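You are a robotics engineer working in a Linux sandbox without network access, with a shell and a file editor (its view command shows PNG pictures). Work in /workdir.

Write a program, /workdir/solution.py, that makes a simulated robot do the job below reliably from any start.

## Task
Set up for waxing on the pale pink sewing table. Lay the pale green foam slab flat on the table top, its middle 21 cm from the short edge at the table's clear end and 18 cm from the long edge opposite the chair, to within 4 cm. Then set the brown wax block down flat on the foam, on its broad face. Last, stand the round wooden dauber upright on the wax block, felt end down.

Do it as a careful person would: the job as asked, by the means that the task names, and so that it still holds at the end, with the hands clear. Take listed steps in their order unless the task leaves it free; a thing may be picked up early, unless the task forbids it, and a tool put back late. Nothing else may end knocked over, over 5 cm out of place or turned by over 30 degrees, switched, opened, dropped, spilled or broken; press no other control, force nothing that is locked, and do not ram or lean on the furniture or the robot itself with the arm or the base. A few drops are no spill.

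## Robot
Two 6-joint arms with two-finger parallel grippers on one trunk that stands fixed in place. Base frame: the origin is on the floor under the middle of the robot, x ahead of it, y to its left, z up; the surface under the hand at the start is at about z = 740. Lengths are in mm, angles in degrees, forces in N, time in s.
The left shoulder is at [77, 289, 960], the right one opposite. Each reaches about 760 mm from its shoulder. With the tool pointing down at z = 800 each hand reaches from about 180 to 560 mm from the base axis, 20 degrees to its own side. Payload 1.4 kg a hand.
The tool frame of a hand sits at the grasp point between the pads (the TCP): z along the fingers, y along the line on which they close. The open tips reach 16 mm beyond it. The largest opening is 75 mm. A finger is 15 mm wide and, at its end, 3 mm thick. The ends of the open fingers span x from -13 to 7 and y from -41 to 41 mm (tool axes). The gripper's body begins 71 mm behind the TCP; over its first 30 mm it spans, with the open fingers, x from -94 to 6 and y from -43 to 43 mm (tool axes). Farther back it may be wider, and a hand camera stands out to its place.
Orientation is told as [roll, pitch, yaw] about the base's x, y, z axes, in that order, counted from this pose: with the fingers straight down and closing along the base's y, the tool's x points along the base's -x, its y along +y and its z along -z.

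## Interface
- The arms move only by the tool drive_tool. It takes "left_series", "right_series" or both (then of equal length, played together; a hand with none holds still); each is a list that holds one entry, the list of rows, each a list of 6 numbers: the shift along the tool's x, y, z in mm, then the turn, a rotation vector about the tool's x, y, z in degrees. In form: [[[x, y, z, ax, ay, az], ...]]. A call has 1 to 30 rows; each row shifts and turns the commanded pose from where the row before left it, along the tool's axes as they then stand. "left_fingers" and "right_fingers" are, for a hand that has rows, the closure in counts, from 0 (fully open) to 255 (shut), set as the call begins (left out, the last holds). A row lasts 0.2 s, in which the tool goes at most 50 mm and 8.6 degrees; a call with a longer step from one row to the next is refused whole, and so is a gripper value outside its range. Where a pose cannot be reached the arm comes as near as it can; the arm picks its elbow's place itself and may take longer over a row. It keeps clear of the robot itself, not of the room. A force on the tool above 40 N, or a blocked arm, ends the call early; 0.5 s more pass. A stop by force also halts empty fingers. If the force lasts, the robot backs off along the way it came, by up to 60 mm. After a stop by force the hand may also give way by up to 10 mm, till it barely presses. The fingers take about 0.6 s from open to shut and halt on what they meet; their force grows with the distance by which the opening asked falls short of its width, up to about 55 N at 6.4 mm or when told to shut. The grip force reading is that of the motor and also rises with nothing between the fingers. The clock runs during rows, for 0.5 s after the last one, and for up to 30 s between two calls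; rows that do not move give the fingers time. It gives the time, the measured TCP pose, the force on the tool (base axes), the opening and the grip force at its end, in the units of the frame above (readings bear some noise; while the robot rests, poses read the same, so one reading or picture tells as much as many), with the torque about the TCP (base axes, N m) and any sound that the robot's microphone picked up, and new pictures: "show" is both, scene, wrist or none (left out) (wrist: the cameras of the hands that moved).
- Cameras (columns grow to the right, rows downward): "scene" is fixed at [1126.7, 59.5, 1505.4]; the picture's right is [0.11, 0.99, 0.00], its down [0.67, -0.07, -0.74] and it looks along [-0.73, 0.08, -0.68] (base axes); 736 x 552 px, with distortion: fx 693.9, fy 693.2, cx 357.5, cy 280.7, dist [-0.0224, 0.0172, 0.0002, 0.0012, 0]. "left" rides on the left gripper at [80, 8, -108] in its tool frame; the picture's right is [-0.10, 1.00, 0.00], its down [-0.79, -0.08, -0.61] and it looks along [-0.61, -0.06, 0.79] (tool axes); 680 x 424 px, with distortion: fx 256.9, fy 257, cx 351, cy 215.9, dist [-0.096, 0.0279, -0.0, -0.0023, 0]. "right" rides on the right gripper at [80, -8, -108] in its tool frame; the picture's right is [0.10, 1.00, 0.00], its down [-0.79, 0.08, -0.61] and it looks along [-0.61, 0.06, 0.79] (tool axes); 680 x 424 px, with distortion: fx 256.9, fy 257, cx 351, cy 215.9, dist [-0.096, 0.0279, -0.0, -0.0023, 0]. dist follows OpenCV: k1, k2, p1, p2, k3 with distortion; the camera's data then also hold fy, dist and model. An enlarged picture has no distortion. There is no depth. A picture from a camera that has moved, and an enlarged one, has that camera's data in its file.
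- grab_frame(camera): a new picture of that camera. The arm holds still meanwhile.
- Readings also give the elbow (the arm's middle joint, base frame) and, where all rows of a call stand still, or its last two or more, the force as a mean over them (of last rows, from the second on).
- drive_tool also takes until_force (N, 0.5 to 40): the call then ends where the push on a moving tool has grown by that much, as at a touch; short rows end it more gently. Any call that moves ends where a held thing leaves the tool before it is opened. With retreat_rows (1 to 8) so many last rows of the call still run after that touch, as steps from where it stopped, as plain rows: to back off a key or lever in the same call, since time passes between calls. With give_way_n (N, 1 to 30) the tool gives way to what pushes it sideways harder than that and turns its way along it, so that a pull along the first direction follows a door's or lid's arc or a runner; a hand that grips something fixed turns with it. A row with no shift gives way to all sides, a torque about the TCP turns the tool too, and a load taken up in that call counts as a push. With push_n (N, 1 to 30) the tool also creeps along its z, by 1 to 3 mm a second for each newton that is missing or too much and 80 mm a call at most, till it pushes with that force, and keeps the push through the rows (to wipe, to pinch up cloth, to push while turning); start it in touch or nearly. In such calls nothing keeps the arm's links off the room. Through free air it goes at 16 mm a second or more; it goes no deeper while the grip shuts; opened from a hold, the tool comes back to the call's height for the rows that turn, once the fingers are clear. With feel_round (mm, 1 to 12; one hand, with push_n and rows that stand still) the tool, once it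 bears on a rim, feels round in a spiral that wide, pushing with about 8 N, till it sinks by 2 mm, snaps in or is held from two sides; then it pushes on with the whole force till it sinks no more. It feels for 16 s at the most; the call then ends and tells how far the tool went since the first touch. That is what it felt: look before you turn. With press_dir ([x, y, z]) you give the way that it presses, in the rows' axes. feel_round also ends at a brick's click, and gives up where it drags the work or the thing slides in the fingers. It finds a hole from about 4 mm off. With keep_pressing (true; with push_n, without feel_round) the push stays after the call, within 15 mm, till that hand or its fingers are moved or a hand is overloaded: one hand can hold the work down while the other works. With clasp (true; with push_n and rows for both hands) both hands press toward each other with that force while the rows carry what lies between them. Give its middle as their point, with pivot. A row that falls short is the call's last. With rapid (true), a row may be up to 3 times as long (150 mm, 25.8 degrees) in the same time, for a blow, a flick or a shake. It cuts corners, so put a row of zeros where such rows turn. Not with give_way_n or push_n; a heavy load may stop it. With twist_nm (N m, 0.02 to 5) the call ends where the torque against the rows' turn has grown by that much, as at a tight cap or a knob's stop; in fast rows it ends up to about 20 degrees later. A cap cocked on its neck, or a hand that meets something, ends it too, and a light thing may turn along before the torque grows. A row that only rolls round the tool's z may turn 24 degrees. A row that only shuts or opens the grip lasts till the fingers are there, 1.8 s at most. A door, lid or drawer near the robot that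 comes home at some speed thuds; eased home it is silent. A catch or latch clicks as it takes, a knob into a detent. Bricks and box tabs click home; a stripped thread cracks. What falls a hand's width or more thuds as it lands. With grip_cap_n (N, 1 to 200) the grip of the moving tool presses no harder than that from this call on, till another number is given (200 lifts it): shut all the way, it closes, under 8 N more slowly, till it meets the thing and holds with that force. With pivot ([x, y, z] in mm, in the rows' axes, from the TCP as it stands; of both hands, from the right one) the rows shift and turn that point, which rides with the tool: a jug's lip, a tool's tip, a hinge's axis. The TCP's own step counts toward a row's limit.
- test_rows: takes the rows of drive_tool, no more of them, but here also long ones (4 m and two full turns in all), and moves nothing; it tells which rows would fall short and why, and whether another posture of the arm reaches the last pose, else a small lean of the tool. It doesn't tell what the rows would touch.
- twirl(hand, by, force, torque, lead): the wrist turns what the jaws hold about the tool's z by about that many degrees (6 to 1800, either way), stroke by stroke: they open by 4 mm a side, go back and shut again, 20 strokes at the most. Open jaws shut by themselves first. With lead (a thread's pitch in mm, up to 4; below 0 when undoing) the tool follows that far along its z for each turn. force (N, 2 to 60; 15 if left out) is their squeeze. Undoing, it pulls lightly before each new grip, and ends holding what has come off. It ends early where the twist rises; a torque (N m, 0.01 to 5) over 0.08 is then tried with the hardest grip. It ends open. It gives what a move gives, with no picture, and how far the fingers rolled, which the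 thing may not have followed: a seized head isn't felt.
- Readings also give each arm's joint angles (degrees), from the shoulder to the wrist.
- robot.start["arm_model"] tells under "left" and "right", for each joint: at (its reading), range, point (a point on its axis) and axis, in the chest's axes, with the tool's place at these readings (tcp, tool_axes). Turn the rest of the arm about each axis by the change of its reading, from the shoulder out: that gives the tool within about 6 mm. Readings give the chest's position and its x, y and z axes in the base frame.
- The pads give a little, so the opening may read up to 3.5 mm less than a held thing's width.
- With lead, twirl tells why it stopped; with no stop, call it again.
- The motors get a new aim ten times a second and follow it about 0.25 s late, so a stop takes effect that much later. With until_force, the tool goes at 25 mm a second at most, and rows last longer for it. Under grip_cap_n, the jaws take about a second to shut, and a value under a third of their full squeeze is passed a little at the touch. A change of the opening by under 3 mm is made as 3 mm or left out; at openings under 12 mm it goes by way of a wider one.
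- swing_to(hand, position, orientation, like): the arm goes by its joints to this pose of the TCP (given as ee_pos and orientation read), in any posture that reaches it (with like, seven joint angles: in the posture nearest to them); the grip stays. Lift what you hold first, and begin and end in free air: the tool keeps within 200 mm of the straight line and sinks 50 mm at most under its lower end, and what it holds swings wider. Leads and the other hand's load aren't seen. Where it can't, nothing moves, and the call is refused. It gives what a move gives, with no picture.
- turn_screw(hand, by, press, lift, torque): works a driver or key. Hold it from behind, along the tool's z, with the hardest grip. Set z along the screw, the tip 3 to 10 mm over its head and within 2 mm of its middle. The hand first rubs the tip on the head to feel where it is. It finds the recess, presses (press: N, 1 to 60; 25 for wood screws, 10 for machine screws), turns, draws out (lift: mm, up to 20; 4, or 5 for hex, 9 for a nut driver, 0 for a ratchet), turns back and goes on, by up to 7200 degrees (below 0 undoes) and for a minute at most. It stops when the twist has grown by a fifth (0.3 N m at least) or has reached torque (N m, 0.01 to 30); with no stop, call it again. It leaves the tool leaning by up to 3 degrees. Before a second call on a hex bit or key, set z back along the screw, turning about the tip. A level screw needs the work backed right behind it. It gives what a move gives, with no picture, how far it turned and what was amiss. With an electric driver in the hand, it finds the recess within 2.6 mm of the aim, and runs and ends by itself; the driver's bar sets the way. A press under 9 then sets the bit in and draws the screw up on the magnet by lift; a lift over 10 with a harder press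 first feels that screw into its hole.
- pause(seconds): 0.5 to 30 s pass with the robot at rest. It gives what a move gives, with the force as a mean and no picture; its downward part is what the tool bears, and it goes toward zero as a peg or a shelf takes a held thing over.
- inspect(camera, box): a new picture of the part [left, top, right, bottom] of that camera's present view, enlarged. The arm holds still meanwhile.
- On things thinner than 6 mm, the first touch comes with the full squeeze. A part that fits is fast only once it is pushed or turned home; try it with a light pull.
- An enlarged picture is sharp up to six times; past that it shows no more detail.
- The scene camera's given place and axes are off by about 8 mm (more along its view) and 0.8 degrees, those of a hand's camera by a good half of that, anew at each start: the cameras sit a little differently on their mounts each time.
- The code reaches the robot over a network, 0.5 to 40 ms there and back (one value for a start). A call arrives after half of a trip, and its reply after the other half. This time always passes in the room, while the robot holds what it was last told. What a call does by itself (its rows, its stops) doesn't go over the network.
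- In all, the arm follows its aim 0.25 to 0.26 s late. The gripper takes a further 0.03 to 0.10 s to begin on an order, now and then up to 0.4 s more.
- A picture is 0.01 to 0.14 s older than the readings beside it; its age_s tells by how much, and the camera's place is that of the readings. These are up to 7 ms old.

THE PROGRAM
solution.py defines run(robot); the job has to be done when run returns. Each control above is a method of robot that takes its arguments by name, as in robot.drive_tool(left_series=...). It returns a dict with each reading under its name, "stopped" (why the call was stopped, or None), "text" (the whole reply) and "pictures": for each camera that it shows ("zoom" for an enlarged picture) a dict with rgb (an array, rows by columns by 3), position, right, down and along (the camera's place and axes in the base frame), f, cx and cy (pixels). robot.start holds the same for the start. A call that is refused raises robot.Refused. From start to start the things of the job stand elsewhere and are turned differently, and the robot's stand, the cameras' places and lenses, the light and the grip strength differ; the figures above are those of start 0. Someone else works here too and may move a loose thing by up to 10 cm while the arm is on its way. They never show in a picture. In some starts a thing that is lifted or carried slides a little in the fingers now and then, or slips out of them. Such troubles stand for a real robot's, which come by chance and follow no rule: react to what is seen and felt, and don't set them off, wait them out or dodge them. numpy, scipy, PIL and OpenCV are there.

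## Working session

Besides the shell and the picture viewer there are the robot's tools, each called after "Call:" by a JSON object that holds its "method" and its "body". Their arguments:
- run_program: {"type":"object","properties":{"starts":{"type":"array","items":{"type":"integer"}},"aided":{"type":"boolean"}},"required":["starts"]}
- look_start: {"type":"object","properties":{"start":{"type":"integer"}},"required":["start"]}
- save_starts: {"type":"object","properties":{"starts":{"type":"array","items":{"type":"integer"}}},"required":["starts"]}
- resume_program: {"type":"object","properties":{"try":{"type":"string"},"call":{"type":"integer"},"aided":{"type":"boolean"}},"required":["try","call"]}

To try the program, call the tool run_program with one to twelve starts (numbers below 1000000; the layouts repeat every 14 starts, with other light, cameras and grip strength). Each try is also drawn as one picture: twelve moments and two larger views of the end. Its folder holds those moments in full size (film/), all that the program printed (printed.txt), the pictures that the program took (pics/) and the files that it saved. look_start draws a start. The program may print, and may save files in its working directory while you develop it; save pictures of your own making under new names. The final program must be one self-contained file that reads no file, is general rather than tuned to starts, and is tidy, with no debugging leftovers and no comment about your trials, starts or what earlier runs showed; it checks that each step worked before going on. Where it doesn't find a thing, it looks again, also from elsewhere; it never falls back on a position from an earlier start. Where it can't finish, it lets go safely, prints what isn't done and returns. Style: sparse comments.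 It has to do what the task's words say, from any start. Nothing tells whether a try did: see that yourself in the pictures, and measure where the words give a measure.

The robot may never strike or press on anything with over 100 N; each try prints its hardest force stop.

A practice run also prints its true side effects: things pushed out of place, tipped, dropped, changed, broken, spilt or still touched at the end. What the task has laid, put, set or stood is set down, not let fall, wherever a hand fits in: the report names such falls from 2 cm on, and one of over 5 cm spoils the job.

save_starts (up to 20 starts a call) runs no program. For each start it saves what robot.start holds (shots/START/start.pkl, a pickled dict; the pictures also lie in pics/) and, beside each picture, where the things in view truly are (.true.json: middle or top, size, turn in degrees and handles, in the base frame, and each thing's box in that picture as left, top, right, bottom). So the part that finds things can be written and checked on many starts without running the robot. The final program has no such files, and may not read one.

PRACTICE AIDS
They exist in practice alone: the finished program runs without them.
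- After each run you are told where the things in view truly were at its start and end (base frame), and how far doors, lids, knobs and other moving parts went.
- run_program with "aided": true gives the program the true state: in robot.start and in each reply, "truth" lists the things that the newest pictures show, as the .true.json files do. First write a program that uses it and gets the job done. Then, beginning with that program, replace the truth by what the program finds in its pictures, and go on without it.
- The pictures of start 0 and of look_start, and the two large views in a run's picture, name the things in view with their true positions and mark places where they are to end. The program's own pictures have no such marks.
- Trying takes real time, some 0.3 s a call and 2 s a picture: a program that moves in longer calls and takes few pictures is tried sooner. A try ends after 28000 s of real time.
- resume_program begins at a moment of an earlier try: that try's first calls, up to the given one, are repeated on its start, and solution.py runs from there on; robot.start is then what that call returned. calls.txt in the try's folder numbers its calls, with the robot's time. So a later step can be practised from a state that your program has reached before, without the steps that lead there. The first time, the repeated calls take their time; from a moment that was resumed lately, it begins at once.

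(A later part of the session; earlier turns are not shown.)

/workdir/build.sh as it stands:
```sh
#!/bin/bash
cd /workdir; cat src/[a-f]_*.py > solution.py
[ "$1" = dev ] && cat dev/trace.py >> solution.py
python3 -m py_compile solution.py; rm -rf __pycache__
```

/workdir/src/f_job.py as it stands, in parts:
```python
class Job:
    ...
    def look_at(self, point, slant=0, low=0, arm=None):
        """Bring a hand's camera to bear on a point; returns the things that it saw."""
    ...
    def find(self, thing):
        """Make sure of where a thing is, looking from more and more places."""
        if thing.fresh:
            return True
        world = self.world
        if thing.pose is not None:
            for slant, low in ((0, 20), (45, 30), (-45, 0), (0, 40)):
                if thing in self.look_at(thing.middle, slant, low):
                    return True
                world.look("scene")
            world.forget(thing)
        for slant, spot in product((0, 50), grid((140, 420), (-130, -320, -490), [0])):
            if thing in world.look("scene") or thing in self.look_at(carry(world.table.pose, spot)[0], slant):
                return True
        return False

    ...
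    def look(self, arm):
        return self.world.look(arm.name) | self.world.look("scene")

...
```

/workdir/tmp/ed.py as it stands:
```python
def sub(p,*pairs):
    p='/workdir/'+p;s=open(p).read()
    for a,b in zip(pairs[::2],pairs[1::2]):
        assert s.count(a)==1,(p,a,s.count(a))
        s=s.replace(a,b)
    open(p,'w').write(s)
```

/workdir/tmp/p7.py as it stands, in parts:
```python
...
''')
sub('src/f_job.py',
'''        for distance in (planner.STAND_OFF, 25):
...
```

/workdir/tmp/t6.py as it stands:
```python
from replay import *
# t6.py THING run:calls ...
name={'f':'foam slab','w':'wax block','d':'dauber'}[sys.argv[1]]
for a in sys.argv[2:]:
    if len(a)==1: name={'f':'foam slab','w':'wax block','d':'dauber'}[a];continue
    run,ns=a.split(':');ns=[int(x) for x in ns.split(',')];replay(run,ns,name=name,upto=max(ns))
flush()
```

View /workdir/tmp/a.png

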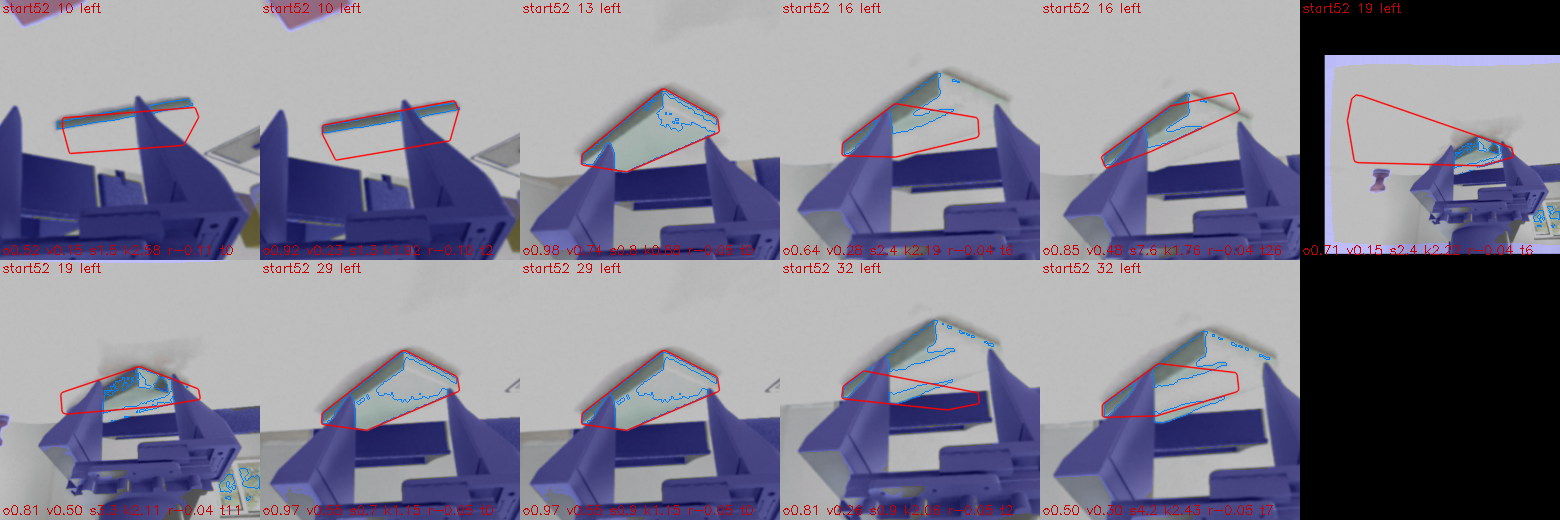

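```bash
cd /workdir/tmp; cat > p10.py <<'EOF'
from ed import sub
sub('src/f_job.py',
'''                if thing in self.look_at(thing.middle, slant, low):
                    return True
                world.look("scene")
''','''                if thing in self.look_at(thing.middle, slant, low) or thing in world.look("scene"):
                    return True
''')
EOF
python3 p10.py; cd ..; ./build.sh dev; cd tmp; cat t1.py | head -40; export OMP_NUM_THREADS=1 OPENBLAS_NUM_THREADS=1; (python3 t1.py $(seq 0 19) > o1.txt 2>&1 &  python3 t1.py $(seq 20 39) > o2.txt 2>&1; wait); cat o1.txt o2.txt | grep -v "look\|table" | cut -c1-170 | head -60
```

```text
import sys,pickle,time,json
exec(''.join(open(f'/workdir/src/{n}.py').read() for n in ('a_geometry','b_arm','c_vision','d_world')))
np.set_printoptions(precision=1,suppress=True,linewidth=200)
class RB: pass
def tr(truth):
    T={}
    for t in truth:
        if 'corners' in t:T['foam slab']=np.array(t['centre'])
        elif 'wax' in t['name']:T['wax block']=np.array(t['centre'])
        elif t['name']=='felt dauber':T['dauber']=np.array(t['centre'])
        elif 'table' in t['name']:T['goal']=np.array(t['top'])+[-104,-182,0]
    return T
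def boot(start):
    rb=RB();rb.start=start;arms={n:Arm(rb,n) for n in('left','right')};th=make_things();w=World(rb,arms,th)
    w.remember('scene',start['pictures']['scene']);w.locate_table();return w
if __name__=='__main__':
  for s in map(int,sys.argv[1:]):
    t0=time.time();st=pickle.load(open(f'/workdir/shots/{s}/start.pkl','rb'));w=boot(st);t1=time.time()
    T=tr(sum([json.load(open(f'/workdir/shots/{s}/pics/000_{c}.true.json'))['things'] for c in('scene','left','right')],[]))
    g0=w.table.goal-T['goal'];f0=w.table.fit
    seen=[''.join(sorted(t.name[0] for t in w.look(c,st['pictures'][c]))) for c in('scene','left','right')];t2=time.time()
    w.remember('left',st['pictures']['left']);w.remember('right',st['pictures']['right']);w.locate_table()
    print(s,seen,g0[:2],round(f0),(w.table.goal-T['goal'])[:2],round(w.table.fit),*[(t.middle-T[t.name]) if t.pose is not None and t.name in T else None for t in w.things],[int(t.tilt) for t in w.things if t.pose is not None],sum(w.tips_seen.values()),'%.1f %.1f'%(t1-t0,t2-t1))
0 ['dfw', 'fw', 'dfw'] [-6.1  4.3] 233 [-2.3 -2.4] 309 [-0.6  0.7  0.1] [-3.  -0.4 -0. ] [-1.2 -0.5 -0. ] [0, 0, 0] 3 3.1 1.0
1 ['dfw', 'dfw', 'dw'] [-34.4  -8.1] 290 [-2.   0.1] 329 [-0.9  0.5  0. ] [-0.6  0.3  0.1] [-0.3  0.6 -0.1] [0, 0, 0] 2 3.4 1.1
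2 ['dfw', 'w', 'dw'] [-13.7   0.5] 205 [-2.3 -2.4] 282 [ 2.5 -2.4  0. ] [ 0.3 -1.3 -0. ] [ 0.5 -3.1  0. ] [0, 0, 0] 3 3.1 1.7
3 ['dfw', 'fw', 'dfw'] [34.  11.1] 190 [2.3 0.5] 272 [ 1.  -1.7  0.1] [ 0.3  1.5 -0. ] [-1.8 -0.4 -0.1] [0, 0, 0] 3 3.5 1.0
4 ['dw', 'fw', 'dfw'] [-10.7  -9.5] 212 [-3.1  2.3] 297 [ 3.6  4.2 -0. ] [ 0.5  2.  -0. ] [3.1 2.1 0. ] [0, 0, 0] 3 3.4 1.2
5 ['dfw', 'fw', 'dfw'] [-14.8  30.4] 228 [-2.8 -1.6] 312 [ 3.9  0.6 -0.1] [ 2.  -0.2  0. ] [7.  0.5 0.1] [0, 0, 0] 3 3.0 1.3
6 ['dfw', 'fw', 'dw'] [-41.7   1.5] 218 [-2.   0.1] 304 [2.1 1.1 0.1] [-1.9  2.3 -0.1] [-0.5  0.6  0.1] [0, 0, 0] 4 2.9 1.0
7 ['dfw', 'fw', 'dfw'] [-19.4 -17.1] 198 [4.4 0.1] 299 [ 8.4  6.4 -0. ] [9.2 3.  0.1] [ 9.2  4.7 -0.1] [0, 0, 0] 3 3.4 1.8
8 ['dfw', 'dfw', 'dfw'] [13.3 -5.5] 240 [ 4.9 -1.7] 288 [ 6.1 -0.6  0.1] [ 5.2 -0.5 -0. ] [ 4.5 -1.6 -0. ] [0, 0, 0] 3 3.4 1.4
9 ['dfw', 'fw', 'dfw'] [1.3 4.5] 259 [0.9 0.3] 304 [ 3.5  2.1 -0.1] [5.1 1.9 0.2] [ 4.7  1.5 -0.1] [0, 0, 0] 3 3.5 1.5
10 ['dfw', 'dfw', 'dfw'] [-6.8 26.4] 261 [ 1.2 -1.6] 346 [2.1 5.3 0. ] [3.6 1.1 0. ] [ 6.1  3.9 -0. ] [0, 0, 0] 2 3.1 1.9
11 ['dfw', 'dfw', 'd'] [-11.   -4.9] 262 [ 1.  -0.9] 259 [ 0.6 -1.   0.1] [ 1.2 -1.5  0. ] [ 0.8 -1.4 -0.1] [0, 0, 0] 2 3.8 2.0
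12 ['dfw', 'dfw', 'dw'] [ 8.7 21.6] 271 [-3.3  1.6] 306 [1.6 3.1 0. ] [-0.5  2.1  0.2] [ 0.1  1.3 -0.3] [0, 0, 0] 4 3.1 1.5
13 ['dfw', 'fw', 'dfw'] [ 17.9 -10.7] 239 [ 2.  -3.9] 291 [ 1.7 -3.6  0.1] [ 2.7 -2.3 -0. ] [ 0.8 -3.3 -0. ] [0, 0, 0] 2 3.7 1.4
14 ['dfw', 'dfw', 'dfw'] [ 19.  -17.9] 156 [-2.1  0.3] 297 [ 0.1 -0.3  0.1] [-1.7  0.7 -0.2] [-1.7  0.1  0.1] [0, 0, 0] 4 3.2 1.1
15 ['dfw', 'dfw', 'dw'] [10.6 11. ] 197 [ 2.3 -2.5] 316 [ 2.3 -1.5  0. ] [ 0.6  0.5 -0. ] [-1.   0.8  0. ] [0, 0, 0] 3 3.5 1.6
16 ['dfw', 'dfw', 'dw'] [-10.3 -10.4] 251 [-6.4 -5.1] 288 [-3.4  0.   0. ] [-4.6 -1.5  0. ] [-3.8 -1.2 -0.1] [0, 0, 0] 3 3.3 1.3
17 ['dfw', 'dfw', 'dfw'] [25.4  0.1] 176 [2.3 0.5] 288 [ 2.5 -0.7  0.1] [ 3.   1.2 -0. ] [ 1.1  0.1 -0.1] [0, 0, 0] 3 3.2 1.7
18 ['dfw', 'fw', 'dw'] [-15.   -6.9] 210 [-3.  -2.9] 293 [-1.  -2.3 -0. ] [-2.2 -1.9  0. ] [-1.7 -2.2  0. ] [0, 0, 0] 3 3.1 1.0
19 ['dfw', 'fw', 'dw'] [-18.4 -20.1] 229 [-6.1 -6.7] 291 [-0.3 -4.6  0.1] [-1.9 -5.1 -0.1] [ 0.5 -6.  -0. ] [0, 0, 0] 3 2.8 1.2
20 ['dfw', 'fw', 'dw'] [-17.8 -13.2] 195 [2.9 0.4] 282 [ 3.  -9.6  3. ] [-4.6  0.8  0.1] [-3.2 -3.9 -0.1] [4, 0, 0] 4 3.6 1.5
21 ['dfw', 'fw', 'dfw'] [167.6 149.3] 161 [-2.7  0.5] 259 [-2.3  1.3 -0. ] [ 0.8  1.4 -0.1] [-1.9  0.7  0.1] [0, 0, 0] 3 2.9 1.4
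22 ['dfw', 'fw', 'dw'] [-23.8  15.4] 214 [-3.4  0.9] 286 [-3.1  4.4 -0. ] [-1.1  3.5  0.1] [-1.   5.5 -0. ] [0, 0, 0] 2 2.7 1.0
23 ['dfw', 'fw', 'dfw'] [  0.2 -26.6] 213 [ 0.2 -2.6] 310 [ 5.6  4.3 -0.1] [ 5.1 -0.5  0.1] [7.2 1.  0. ] [0, 0, 0] 3 3.2 1.2
24 ['dfw', 'dfw', 'dw'] [ -9.7 -10.5] 189 [-2.  -3.9] 265 [-1.9 -2.7 -0.1] [-1.6 -0.5 -0. ] [-1.5 -1.   0.1] [0, 0, 0] 2 3.7 1.4
25 ['dfw', 'dfw', 'dfw'] [-19.8  13.4] 193 [0.9 0.3] 304 [1.  1.9 0.1] [1.9 1.2 0.1] [ 2.1  1.8 -0.1] [0, 0, 0] 2 3.1 1.1
26 ['dfw', 'dfw', 'dfw'] [12.9  8.3] 201 [-3.1 -3.7] 290 [ 1.8 -0.1  0. ] [ 1.  -1.4  0.1] [ 1.6 -1.5 -0.1] [0, 0, 0] 3 3.2 1.0
27 ['dw', 'fw', 'dw'] [22.  20.1] 208 [-2.3 -1.4] 296 [ 5.   0.3 -0. ] [-0.6  2.   0. ] [-1.7  2.2 -0. ] [0, 0, 0] 3 3.0 1.2
28 ['dfw', 'dfw', 'dfw'] [-6.  -0.9] 207 [-6.1  0.3] 310 [-5.5  0.6  0. ] [-4.2 -0.2  0. ] [-5.3  0.7 -0. ] [0, 0, 0] 3 3.0 1.5
29 ['dfw', 'f', 'dfw'] [34.2 18.8] 193 [-1.7  1.5] 301 [-1.3 -1.5  0.1] [-2.5  0.5 -0.1] [-3.1  0.3  0. ] [0, 0, 0] 4 3.1 1.8
30 ['dfw', 'fw', 'dw'] [29.7  1.6] 209 [-2.4 -5.1] 303 [-2.8 -0.7  0.1] [-2.  -0.3 -0. ] [-1.7 -0.7  0. ] [0, 0, 0] 3 3.7 1.8
31 ['dfw', 'dfw', 'dw'] [-6.3  9.6] 198 [ 2.  -0.9] 291 [ 2.1 -0.4  0. ] [2.4 2.1 0.1] [ 0.8  1.2 -0.2] [0, 0, 0] 3 3.1 1.3
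32 ['dfw', 'fw', 'dw'] [ 0.2 -4.6] 231 [-7.8  3.4] 319 [-4.9  7.3 -0.1] [-2.6  3.   0. ] [-1.6  5.5  0. ] [0, 0, 0] 3 3.1 1.5
33 ['dfw', 'dfw', 'dw'] [-2.8  2.4] 214 [1.9 1.3] 295 [4.7 2.8 0.1] [ 1.8  2.5 -0.1] [5.5 2.2 0. ] [0, 0, 0] 2 3.1 1.3
34 ['dfw', 'fw', 'dw'] [-1.5 12.2] 254 [5.9 1.3] 287 [7.3 0.1 0.1] [ 3.1  0.8 -0.1] [ 4.7 -2.1  0. ] [0, 0, 0] 2 3.2 1.6
35 ['fw', 'fw', 'fw'] [ 43.9 234.9] 164 [0.9 0.3] 267 [ 0.3  3.5 -0. ] [0.5 4.  0. ] None [0, 0] 3 3.1 1.4
36 ['dfw', 'fw', 'dfw'] [  4.9 -13.7] 290 [-3.1 -1.7] 317 [ 0.4 -0.6  0. ] [ 0.4 -1.4  0.1] [ 1.4 -1.5 -0. ] [0, 0, 0] 2 3.5 1.1
37 ['dfw', 'fw', 'dw'] [ 5.3 -3.5] 245 [-6.7 -3.5] 283 [-5.8 -5.5 -0. ] [-5.5 -3.4  0.1] [-6.2 -4.1 -0. ] [0, 0, 0] 3 3.2 1.0
38 ['dfw', 'dfw', 'dw'] [-37.8  -9.2] 207 [-6.1 -2.7] 285 [ 1.6 -1.5 -0.1] [ 1.1 -2.2  0.1] [ 1.8 -2.7  0.1] [0, 0, 0] 3 3.4 1.7
39 ['dfw', 'dfw', 'dw'] [ -7.8 -22.6] 221 [ 0.9 -3.7] 275 [-2.5 -2.9  0.1] [-0.6 -2.2 -0. ] [-1.4 -1.   0. ] [0, 0, 0] 2 3.3 1.5
```

```bash
cd /workdir; sed -n '/^ 5[5-9] /,/^10[0-9] /p' runs/016_start48/trace.txt | grep -v "reach\|look s" | cut -c1-170
```

```text
 55  93.5 fingers right (4,) 9.3 36.9
 57  95.2 look r f*[-11  10  12]/ t8 | w [-8  1  2]/0 t1 | D [-9 -5  0]/0 t0 | ih [-73.5  44.8  64.7] [ 42. -42. -81.] | [760, 760, 747, 751]
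 57  95.2 release [366.  16. 759.] h39 l36
   STOP stopped in row 1 (right hand): the held thing left the tool; the commanded pose is now the measured one
Setback: stopped in row 1 (right hand): the held thing left the tool; the commanded pose is now the measured one
 60 101.1 fingers right (75.0,) 75.0 0.0
 62 103.6 look r F [-4 -1  0]/ t0 | W [-10  -1   1]/0 t1 | D [-11  -6   0]/0 t0
 63 103.6 table [409.7 108.7 740. ] 325 [419. 115. 740.]
 63 103.6 PICK left foam slab [483. 172. 759.] h-77 l40
 65 115.4 travel left [475. 209. 805.] h-77 l40 miss [ 2.3 -1.1  3.2  0.  -0.8 -0.3]
 66 115.4 look l f [-5 -2  0]/ t0 | w [-10  -2   1]/0 t1 | D [-11  -7   0]/0 t0
 70 119.0 look l f [-6 -2  0]/ t0 | w [-10  -2   0]/0 t1 | D [-11  -7   0]/0 t0
 73 121.3 look l f [-6 -2  0]/ t0 | w [-10  -2   0]/0 t1 | D [-11  -7   0]/0 t0
 75 125.2 fingers left (4,) 7.8 32.3
 77 126.9 look l f*[-5 -9  5]/ t1 | w [-10  -2   0]/0 t1 | d [-11  -7   0]/0 t0 | ih [-70.5 -46.6  70.2] [-45. -46. -77.] | [760, 754, 758, 749]
 77 126.9 release [433. 216. 760.] h-77 l40
 78 129.0 travel left [433. 216. 795.] h-77 l40 miss [-1.   1.4 -0.   0.5  0.1 -0.1]
 79 129.0 look l f*[-6 -8 13]/ t0 | W [-10  -2   0]/0 t1 | D [-11  -6   0]/0 t0 | ih [-70.5 -46.6  70.2] [-45. -46. -77.] | [759, 777, 781, 762]
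 80 129.0 release [433. 216. 760.] h-77 l40
 82 131.1 look l f*[-5 -8  4]/ t0 | W [-10  -2   0]/0 t1 | D [-11  -6   0]/0 t0 | ih [-70.5 -46.6  70.2] [-45. -46. -77.] | [759, 756, 758, 748]
 83 131.1 release [433. 216. 760.] h-77 l40
 85 136.0 fingers left (75.0,) 75.0 0.0
 87 138.5 look l f [-4 -2  0]/ t0 | W [-10  -2   0]/0 t1 | D [-11  -7   0]/0 t0
 88 138.5 table [409.7 108.7 740. ] 325 [419. 115. 740.]
 88 138.5 PICK left wax block [ 464. -111.  762.] h-48 l25
 89 144.0 fingers left (70.0,) 69.9 0.1
 90 147.8 travel left [447. -92. 816.] h-48 l25 miss [-2.9  0.1 -1.6  0.2  0.3 -0.3]
 91 147.8 look l f [-6 -3  0]/ t0 | W [-10  -3   1]/0 t1 | d [-11  -7   0]/0 t0
 94 150.0 look l f [-6 -3  0]/ t0 | W [-10  -3   1]/0 t1 | d [-11  -7   0]/0 t0
 98 153.3 look l f [-6 -3  0]/ t0 | W [-10  -3   1]/0 t1 | d [-11  -7   0]/0 t0
 99 156.5 fingers left (0, 25) 44.6 21.2
```

```bash
cd /workdir; sed -n '/^ 11 /,/^ 55 /p' runs/016_start48/trace.txt | grep -v "look s" | cut -c1-190; grep -h "fingers.*(4,)" runs/016_*/trace.txt | awk '{print $6,$7}' | tr '\n' ';'
```

```text
 11  29.0 PICK left foam slab [632. 126. 759.] h-46 l40
 12  36.0 travel left [605. 153. 805.] h-46 l40 miss [ 2.   0.6 -1.9  0.3  0.1 -0.1]
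 13  36.0 look l F [-4 -4  0]/ t0 | W [-7 -1  0]/0 t0 | D [-7 -3  0]/0 t0
 17  40.5 reach left [620. 138. 778.] h-45 l40 miss [-5.5  1.5 -6.9  0.3  0.9  0. ] F [-4.6, 0.8, 1.5]
 18  40.5 look l F [-5 -4  0]/ t0 | W [-7 -1  0]/0 t0 | d [-7 -3  0]/0 t0
 22  45.1 reach left [631. 126. 759.] h-45 l40 miss [-1.9  0.5 -2.1  0.1  0.2  0. ] F [0.2, -0.6, -1.5]
 23  45.1 look l f [-4 -4  0]/ t0 | W [-7 -1  0]/0 t0 | d [-7 -4  0]/0 t0
 26  49.1 reach left [632. 126. 759.] h-46 l40 miss [ 1.5 -0.4  3.5 -0.1  0.   0. ] F [-4.4, 1.9, 0.1]
 27  50.8 reach left [632. 126. 753.] h-46 l40 miss [-0.5  0.1  1.6 -0.1 -0.3  0. ] F [1.5, 0.7, 3.0]
 28  53.7 fingers left (4,) 7.4 36.3
 29  55.4 reach left [633. 126. 775.] h-46 l41 miss [-1.7  0.7 -7.2  0.3  0.7  0.1] F [2.0, -0.5, -2.8]
 30  55.4 look l f*[ 0 -6  1]/ t0 | W [-7 -1  0]/0 t0 | D [-7 -4  0]/0 t0 | ih [-67.1 -46.1  71.7] [-46. -45. -77.] | [751, 759, 755, 755]
 30  55.4 release [378. 214. 763.] h-45 l40
 31  59.7 travel left [378. 214. 798.] h-45 l40 miss [-2.3  0.8  1.   0.2  0.   0.1]
 32  59.7 look l f*[ 0 -6 13]/ t0 | w [-7 -1  0]/0 t0 | d [-7 -4  0]/0 t0 | ih [-67.1 -46.1  71.7] [-46. -45. -77.] | [759, 790, 787, 762]
 33  59.7 release [377. 214. 763.] h-45 l40
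 34  61.7 reach left [377. 214. 775.] h-45 l40 miss [-1.1  0.3 -1.7 -0.   0.4 -0.2] F [0.0, 0.3, 1.3]
 35  61.7 look l f*[ 1 -4  3]/ t0 | W [ 27 -84  -9]/0 t7 | d [-7 -4  0]/0 t0 | ih [-67.1 -46.1  71.7] [-46. -45. -77.] | [759, 764, 761, 748]
 36  61.7 release [378. 214. 763.] h-45 l40
 37  64.0 reach left [378. 214. 761.] h-45 l40 miss [ 1.1 -0.4  0.  -0.1 -0.3 -0. ] F [0.8, 0.5, 2.1]
 38  66.1 fingers left (75.0,) 74.9 0.0
 40  68.6 look l f [0 2 0]/ t0 | w [-5  2  3]/0 t5 | D [-6 -3  0]/0 t0
 41  68.6 table [413.3 112.5 740. ] 324 [419. 115. 740.]
 41  68.6 PICK right foam slab [355.   7. 759.] h42 l40
 43  79.9 travel right [321. -13. 805.] h42 l40 miss [ 0.8 -3.2 -0.7 -0.   0.2 -0.2]
 44  79.9 look r F [-6  2  5]/ t4 | W [-8  1  3]/0 t1 | d [-10  -5   0]/0 t0
 47  83.8 reach right [348.   6. 778.] h39 l40 miss [-0.9  0.2 -0.6  0.1 -0.1 -0.1] F [0.4, 1.3, 1.1]
 48  83.8 look r f [-7  2  4]/ t6 | w [-8  1  2]/0 t1 | D [-10  -5   0]/0 t0
 52  88.7 reach right [361.  16. 759.] h39 l40 miss [-0.4  0.5  2.1  0.2  0.2  0.2] F [-5.7, -6.8, 8.9]
 53  88.7 look r f [-7  2  4]/ t7 | w [-8  1  2]/0 t1 | D [-9 -5  0]/0 t0
 54  90.6 reach right [361.  16. 753.] h39 l40 miss [-1.   1.1  7.1  0.3  0.1  0.2] F [-8.0, -9.2, 15.4]
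 55  93.5 fingers right (4,) 9.3 36.9
7.0 37.0;8.2 30.1;7.9 31.0;8.2 31.4;8.4 31.3;7.4 36.3;9.3 36.9;7.8 32.3;9.2 22.6;8.1 29.0;8.1 29.1;9.2 34.9;7.5 35.0;9.6 23.3;10.4 18.7;
```

```bash
cd /workdir/tmp; sed -n '/^ 35 /,/^ 45 /p' ../runs/016_start48/trace.txt | grep "look" | cut -c1-100; python3 replay.py 016_start48:35,45 | cut -c1-100;  python3 t6.py w 016_start48:35,36,41 f 016_start48:40,41,44,48 2>&1 | tail -3
```

```text
 35  61.7 look l f*[ 1 -4  3]/ t0 | W [ 27 -84  -9]/0 t7 | d [-7 -4  0]/0 t0 | ih [-67.1 -46.1  71.7
 36  61.7 look s f*[ 2 -4  3]/ t0 | W [-5  1  2]/0 t5 | D [-7 -4  0]/0 t0 | ih [-67.1 -46.1  71.7] [
 40  68.6 look l f [0 2 0]/ t0 | w [-5  2  3]/0 t5 | D [-6 -3  0]/0 t0
 41  68.6 look s F [-18  -5  -9]/ t9 | W [-4  2  3]/0 t3 | D [-6 -3  0]/0 t0
 44  79.9 look r F [-6  2  5]/ t4 | W [-8  1  3]/0 t1 | d [-10  -5   0]/0 t0
 45  79.9 look s F [-6  1  5]/ t6 | W [-8  1  3]/0 t1 | D [-10  -5   0]/0 t0
 32  59.7 look l f*[ 0 -6 13]/ t0 | w [-7 -1  0]/0 t0 | d [-7 -4  0]/0 t0 | ih [-67.1 -46.1  71.7] [
 33  59.7 look s f*[ 1 -6 13]/ t0 | W [-7 -1  0]/0 t0 | D [-7 -4  0]/0 t0 | ih [-67.1 -46.1  71.7] [
 35  61.7 look l f*[ 1 -4  3]/ t0 | W [ 28 -85  -9]/0 t7 | d [-7 -4  0]/0 t0 | ih [-67.1 -46.1  71.7
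 36  61.7 look s f*[ 2 -4  3]/ t0 | W [-5  0  2]/0 t4 | D [-7 -4  0]/0 t0 | ih [-67.1 -46.1  71.7] [
 40  68.6 look l f [0 2 0]/ t0 | w [-4  1  3]/0 t4 | D [-6 -3  0]/0 t0
 41  68.6 look s F [-18  -4  -9]/ t10 | W [-4  2  3]/0 t3 | D [-6 -3  0]/0 t0
 44  79.9 look r F [-7  1  4]/ t4 | W [-8  0  3]/0 t1 | d [-10  -5   0]/0 t0
 45  79.9 look s F [-8  1  4]/ t6 | W [-7  0  3]/0 t1 | D [-10  -5   0]/0 t0
```

View /workdir/tmp/a.png

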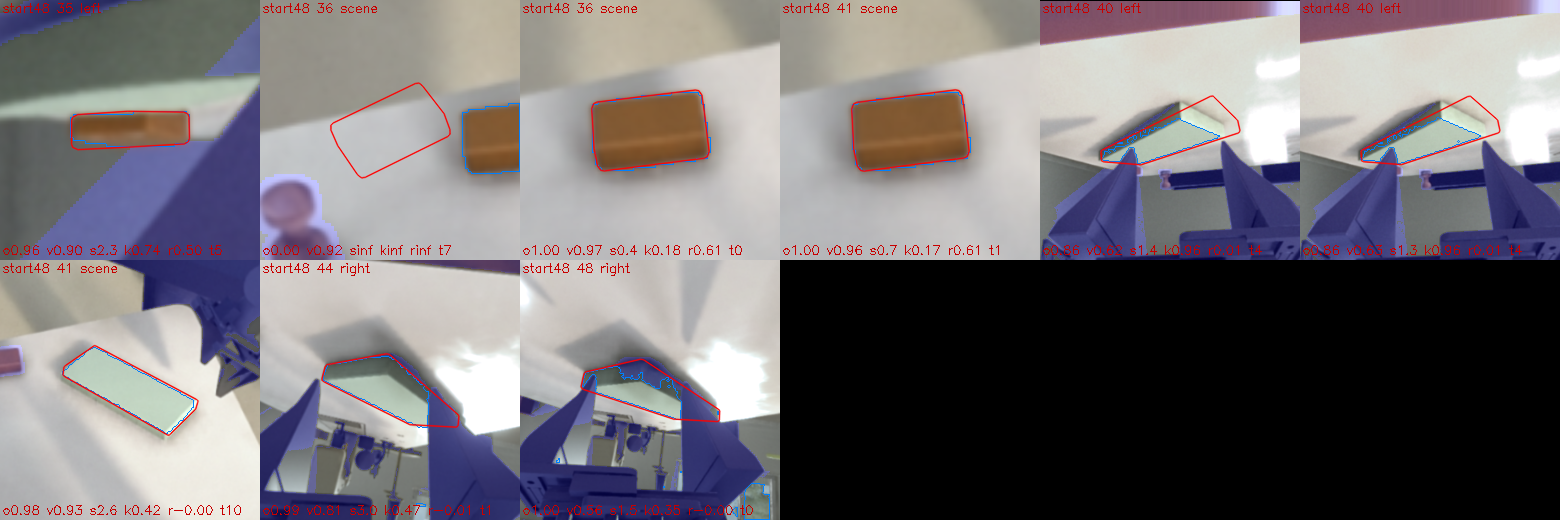

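```bash
cd /workdir && ls && wc -l src/*.py && cat build.sh && cat src/a_geometry.py src/b_arm.py
```

```text
build.sh
dev
pics
runs
shots
solution.py
src
start0
tmp
  128 src/a_geometry.py
  127 src/b_arm.py
  354 src/c_vision.py
  262 src/d_world.py
  172 src/e_plan.py
  274 src/f_job.py
 1317 total
#!/bin/bash
cd /workdir; cat src/[a-f]_*.py > solution.py
[ "$1" = dev ] && cat dev/trace.py >> solution.py
python3 -m py_compile solution.py; rm -rf __pycache__
"""Set up for waxing: foam slab on its spot, wax block on the foam, dauber on the wax.

Lengths are in mm, angles in degrees; a pose is a 4 x 4 matrix.
"""
from collections import Counter, namedtuple
from itertools import product

import cv2
import numpy as np
from numpy.linalg import inv, norm
from scipy.linalg import block_diag
from scipy.ndimage import map_coordinates
from scipy.spatial.transform import Rotation

X, Y, Z = np.eye(3)
DOWN = np.diag([-1.0, 1.0, -1.0])
TOP = 740.0
FROM_SHORT_EDGE, FROM_BACK_EDGE = 210.0, 180.0
OPEN = 75.0

# The table's clear end in the table's own frame: back edge (opposite the chair), short edge,
# chair-side edge. The sewing machine stands on the other end.
OUTLINE = np.array([[900.0, 0.0], [0.0, 0.0], [68.0, -610.0], [900.0, -534.0]])
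MACHINE_MIDDLE, MACHINE_SIZE = np.array([860.0, -305.0, 145.0]), np.array([500.0, 140.0, 290.0])


class Setback(Exception):
    """A step did not go as planned; the job looks again and goes on from what it sees."""


def unit(v):
    return v / np.maximum(norm(v, axis=-1, keepdims=True), 1e-9)


def turn(vector):
    vector = np.asarray(vector, float)
    matrix = Rotation.from_rotvec(vector.reshape(-1, 3), degrees=True).as_matrix()
    return matrix.reshape(vector.shape + (3,))


def about(axis, degrees):
    return turn(np.asarray(degrees, float)[..., None] * axis)


def turn_vector(matrix):
    vector = Rotation.from_matrix(matrix.reshape(-1, 3, 3)).as_rotvec(degrees=True)
    return vector.reshape(matrix.shape[:-1])


def aligning(a, b):
    """The least turn that takes direction a to direction b."""
    axis = np.cross(a, b)
    degrees = np.degrees(np.arctan2(norm(axis, axis=-1), (a * b).sum(-1)))
    return about(unit(axis + [1e-8, 0, 0]), degrees)


def frame(position, rotation=np.eye(3)):
    position = np.asarray(position, float)
    pose = np.zeros(np.broadcast_shapes(position.shape[:-1], rotation.shape[:-2]) + (4, 4))
    pose[..., :3, :3], pose[..., :3, 3], pose[..., 3, 3] = rotation, position, 1.0
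    return pose


def carry(pose, points):
    return np.atleast_2d(points) @ np.swapaxes(pose[..., :3, :3], -1, -2) + pose[..., None, :3, 3]


def nudged(pose, step):
    return frame(pose[..., :3, 3] + step[..., :3], turn(step[..., 3:]) @ pose[..., :3, :3])


def shifted(pose, shift):
    return frame(pose[..., :3, 3] + shift, pose[..., :3, :3])


def offset(pose, start):
    rotation = pose[..., :3, :3] @ np.swapaxes(start[..., :3, :3], -1, -2)
    return np.concatenate([pose[..., :3, 3] - start[..., :3, 3], turn_vector(rotation)], -1)


def grid(*axes):
    return np.array(list(product(*axes)), float)


def box_distance(points, pose, size):
    beyond = np.abs((points - pose[:3, 3]) @ pose[:3, :3]) - np.asarray(size) / 2
    return norm(np.maximum(beyond, 0), axis=-1) + np.minimum(beyond.max(-1), 0)


def box_cloud(size, step):
    points = grid(*[np.linspace(-s / 2, s / 2, int(s / step) + 2) for s in size])
    return points[box_distance(points, np.eye(4), size) > -0.1]


def rounded_box(size, radius):
    fan = unit(grid(*[(0, 1)] * 3)[1:])
    octant = np.asarray(size) / 2 - radius + radius * fan
    return (grid(*[(-1, 1)] * 3)[:, None] * octant).reshape(-1, 3)


def lathe(*rings):
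    around = about(Z, np.arange(0, 360, 15)) @ X
    return np.vstack([radius * around + height * Z for radius, height in rings])


def finger_cloud(gap, side):
    heights = np.arange(16.0, -57.0, -8.0)
    tails = np.interp(-heights, [-16, -2, 21, 32, 38], [-4, -21, -48, -72, -92])
    return np.array([[x, side * (gap / 2 + y), z]
                     for z, tail in zip(heights, tails)
                     for x in np.linspace(tail, 6, int((6 - tail) / 14) + 2)
                     for y in np.array([0, 0.5, 1]) * (3 + 0.5 * (16 - z))])


def hand_cloud(gap):
    return np.vstack([finger_cloud(gap, -1), finger_cloud(gap, 1),
                      box_cloud([110, 96, 50], 25) + [-44, 0, -78],
                      box_cloud([130, 80, 120], 45) + [-70, 0, -180],
                      box_cloud([46, 60, 46], 20) + [82, 0, -113],
                      np.linspace([0, 0, -112], [60, 0, -112], 5)])


def hand_axes(closing, lean):
    """Tool axes that close along a direction, the fingers leaning away from the hand's camera."""
    back = unit(np.cross(Z, closing))
    return about(closing, -np.asarray(lean)) @ np.stack([back, closing, np.cross(back, closing)], -1)


class Arm:
    """Kinematics and motion of one arm. Joint angles are true ones unless named as read."""

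    LAG = np.array([0.15, 0.65, 0.5, 0.35, 0.2, 0.35])
    REFERENCE = np.array([0.0, 0.0, 90.0, 0.0, 90.0, 0.0])

    def __init__(self, robot, name):
        self.robot, self.name = robot, name
        start = robot.start
        model = start["arm_model"][name]
        moving = norm(model["axis"], axis=1) > 0.5
        chest = np.array(start["chest position"])
        self.limits = np.array(model["range"])[moving]
        self.limits[2, 0] = 20.0
        self.zero = np.array(model["at"])[moving]
        self.axes = unit(np.array(model["axis"])[moving])
        self.points = np.array(model["point"])[moving] + chest
        self.tool = frame(model["tcp"] + chest, turn(turn_vector(np.array(model["tool_axes"]).T)))
        links = self.links(self.REFERENCE)
        self.axes = np.round([link[:3, :3] @ a for link, a in zip(links, self.axes)])
        self.points = np.array([carry(link, p)[0] for link, p in zip(links, self.points)])
        self.tool, self.zero = links[-1] @ self.tool, self.REFERENCE
        self.error = np.zeros(6)
        self.play = np.zeros(6)
        self.read(start)
        self.command = self.q_read
        self.mount = inv(self.pose_read) @ camera_pose(start["pictures"][name])

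    def links(self, q):
        pose, links = np.eye(4), []
        for i, (axis, point) in enumerate(zip(self.axes, self.points)):
            rotation = about(axis, q[..., i] - self.zero[i])
            pose = pose @ frame(point - rotation @ point, rotation)
            links.append(pose)
        return links

    def forward(self, q):
        return self.links(q)[-1] @ self.tool

    def inverse(self, pose):
        """Joint angles for tool poses; those out of reach end up beyond the elbow's limit."""
        base, shoulder, elbow, wrist, swivel, roll = self.points
        hub = np.array([swivel[0], swivel[1], roll[2]])
        motion = pose.reshape(-1, 4, 4) @ inv(self.tool)
        goal = carry(motion, hub)[:, 0] - base
        heading = np.degrees(np.arctan2(goal[:, 1], goal[:, 0]))
        planar = Rotation.from_matrix(about(Z, -heading) @ motion[:, :3, :3])
        pitch, swing, spin = planar.as_euler("YZX", degrees=True).T
        foot, upper, fore, hand = np.diff([base, shoulder, elbow, wrist, hub], axis=0) @ [1, 0, 1j]
        span = norm(goal[:, :2], axis=1) + 1j * goal[:, 2] - foot
        span -= hand * np.exp(-1j * np.radians(pitch))
        cosine = (abs(span) ** 2 - abs(upper) ** 2 - abs(fore) ** 2) / (2 * abs(upper * fore))
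        bend = np.arccos(np.clip(cosine, -1, 1)) - np.angle(upper / fore)
        lift = np.degrees(np.angle((upper + fore * np.exp(-1j * bend)) / span))
        bend = np.degrees(bend)
        q = np.stack([heading, lift, bend, pitch - lift - bend, swing, spin], -1)
        return (self.zero + q * self.axes.sum(1)).reshape(pose.shape[:-2] + (6,))

    def room(self, q):
        """How far the tightest joint is from its limit."""
        q = q - self.error
        return np.minimum(q - self.limits[:, 0], self.limits[:, 1] - q).min(-1)

    def read(self, reply):
        angles = Rotation.from_euler("xyz", reply[self.name + "_orientation"], degrees=True)
        self.pose_read = frame(reply[self.name + "_ee_pos"], angles.as_matrix() @ DOWN)
        self.q_read = self.inverse(self.pose_read)
        self.gap, self.squeeze = reply[self.name + "_finger_gap"], reply[self.name + "_grip_force"]

    @property
    def q(self):
        return self.q_read + self.error

    @property
    def pose(self):
        return self.forward(self.q)

    def line(self, start, goal):
        """The joint path of a straight move."""
        return self.inverse(nudged(start, np.linspace(0, 1, 9)[:, None] * offset(goal, start)))

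    def drive(self, rows, last=True, **options):
        reply = self.robot.drive_tool(**{self.name + "_series": [rows.tolist()]}, **options)
        self.read(reply)
        if reply["stopped"] or abs(self.q_read - self.command).max() > 4 and last:
            self.command, self.play = self.q_read, np.zeros(6)
        return reply["stopped"]

    def follow(self, path, pace):
        """Run along a joint path at up to pace mm a row, leading each joint by its friction."""
        path = np.vstack([self.q_read, path[1:] - self.error])
        path = np.clip(path, self.limits[:, 0] - 1, self.limits[:, 1] + 1)
        poses = self.forward(path)
        steps = offset(poses[1:], poses[:-1])
        effort = np.maximum(norm(steps[:, :3], axis=1), 6 * norm(steps[:, 3:], axis=1)) / pace
        effort = np.r_[0, np.cumsum(effort + 1e-6)]
        share = np.linspace(0, 1, int(1.25 * effort[-1]) + 3)[1:]
        share = (share + share ** 2 * (3 - 2 * share)) / 2
        aims = np.array([np.interp(share * effort[-1], effort, joint) for joint in path.T]).T
        sag = self.q_read - self.command + self.LAG * self.play
        commands, last = [self.command], self.q_read
        for aim in aims:
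            self.play = np.clip(self.play + (aim - last) / 0.15, -1, 1)
            commands.append(aim + self.LAG * self.play - sag)
            last = aim
        self.command = commands[-1]
        poses = self.forward(np.array(commands + [self.command]))
        rows = offset(inv(poses[:-1]) @ poses[1:], np.eye(4))
        for first in range(0, len(rows), 30):
            stopped = self.drive(rows[first:first + 30], first + 30 >= len(rows))
            if stopped:
                raise Setback(stopped)

    def reach(self, goal, pace=12.0, within=2.0, tries=3):
        """Move straight to a pose and trim what is left; returns the distance that remains."""
        for _ in range(tries):
            self.follow(self.line(self.pose, goal), pace)
            miss = norm(offset(goal, self.pose)[:3])
            if miss < within:
                break
        return miss

    def fingers(self, gap, force=200):
        counts = int(round(255 * (1 - gap / OPEN)))
        return self.drive(np.zeros((6, 6)), grip_cap_n=force, **{self.name + "_fingers": counts})
```

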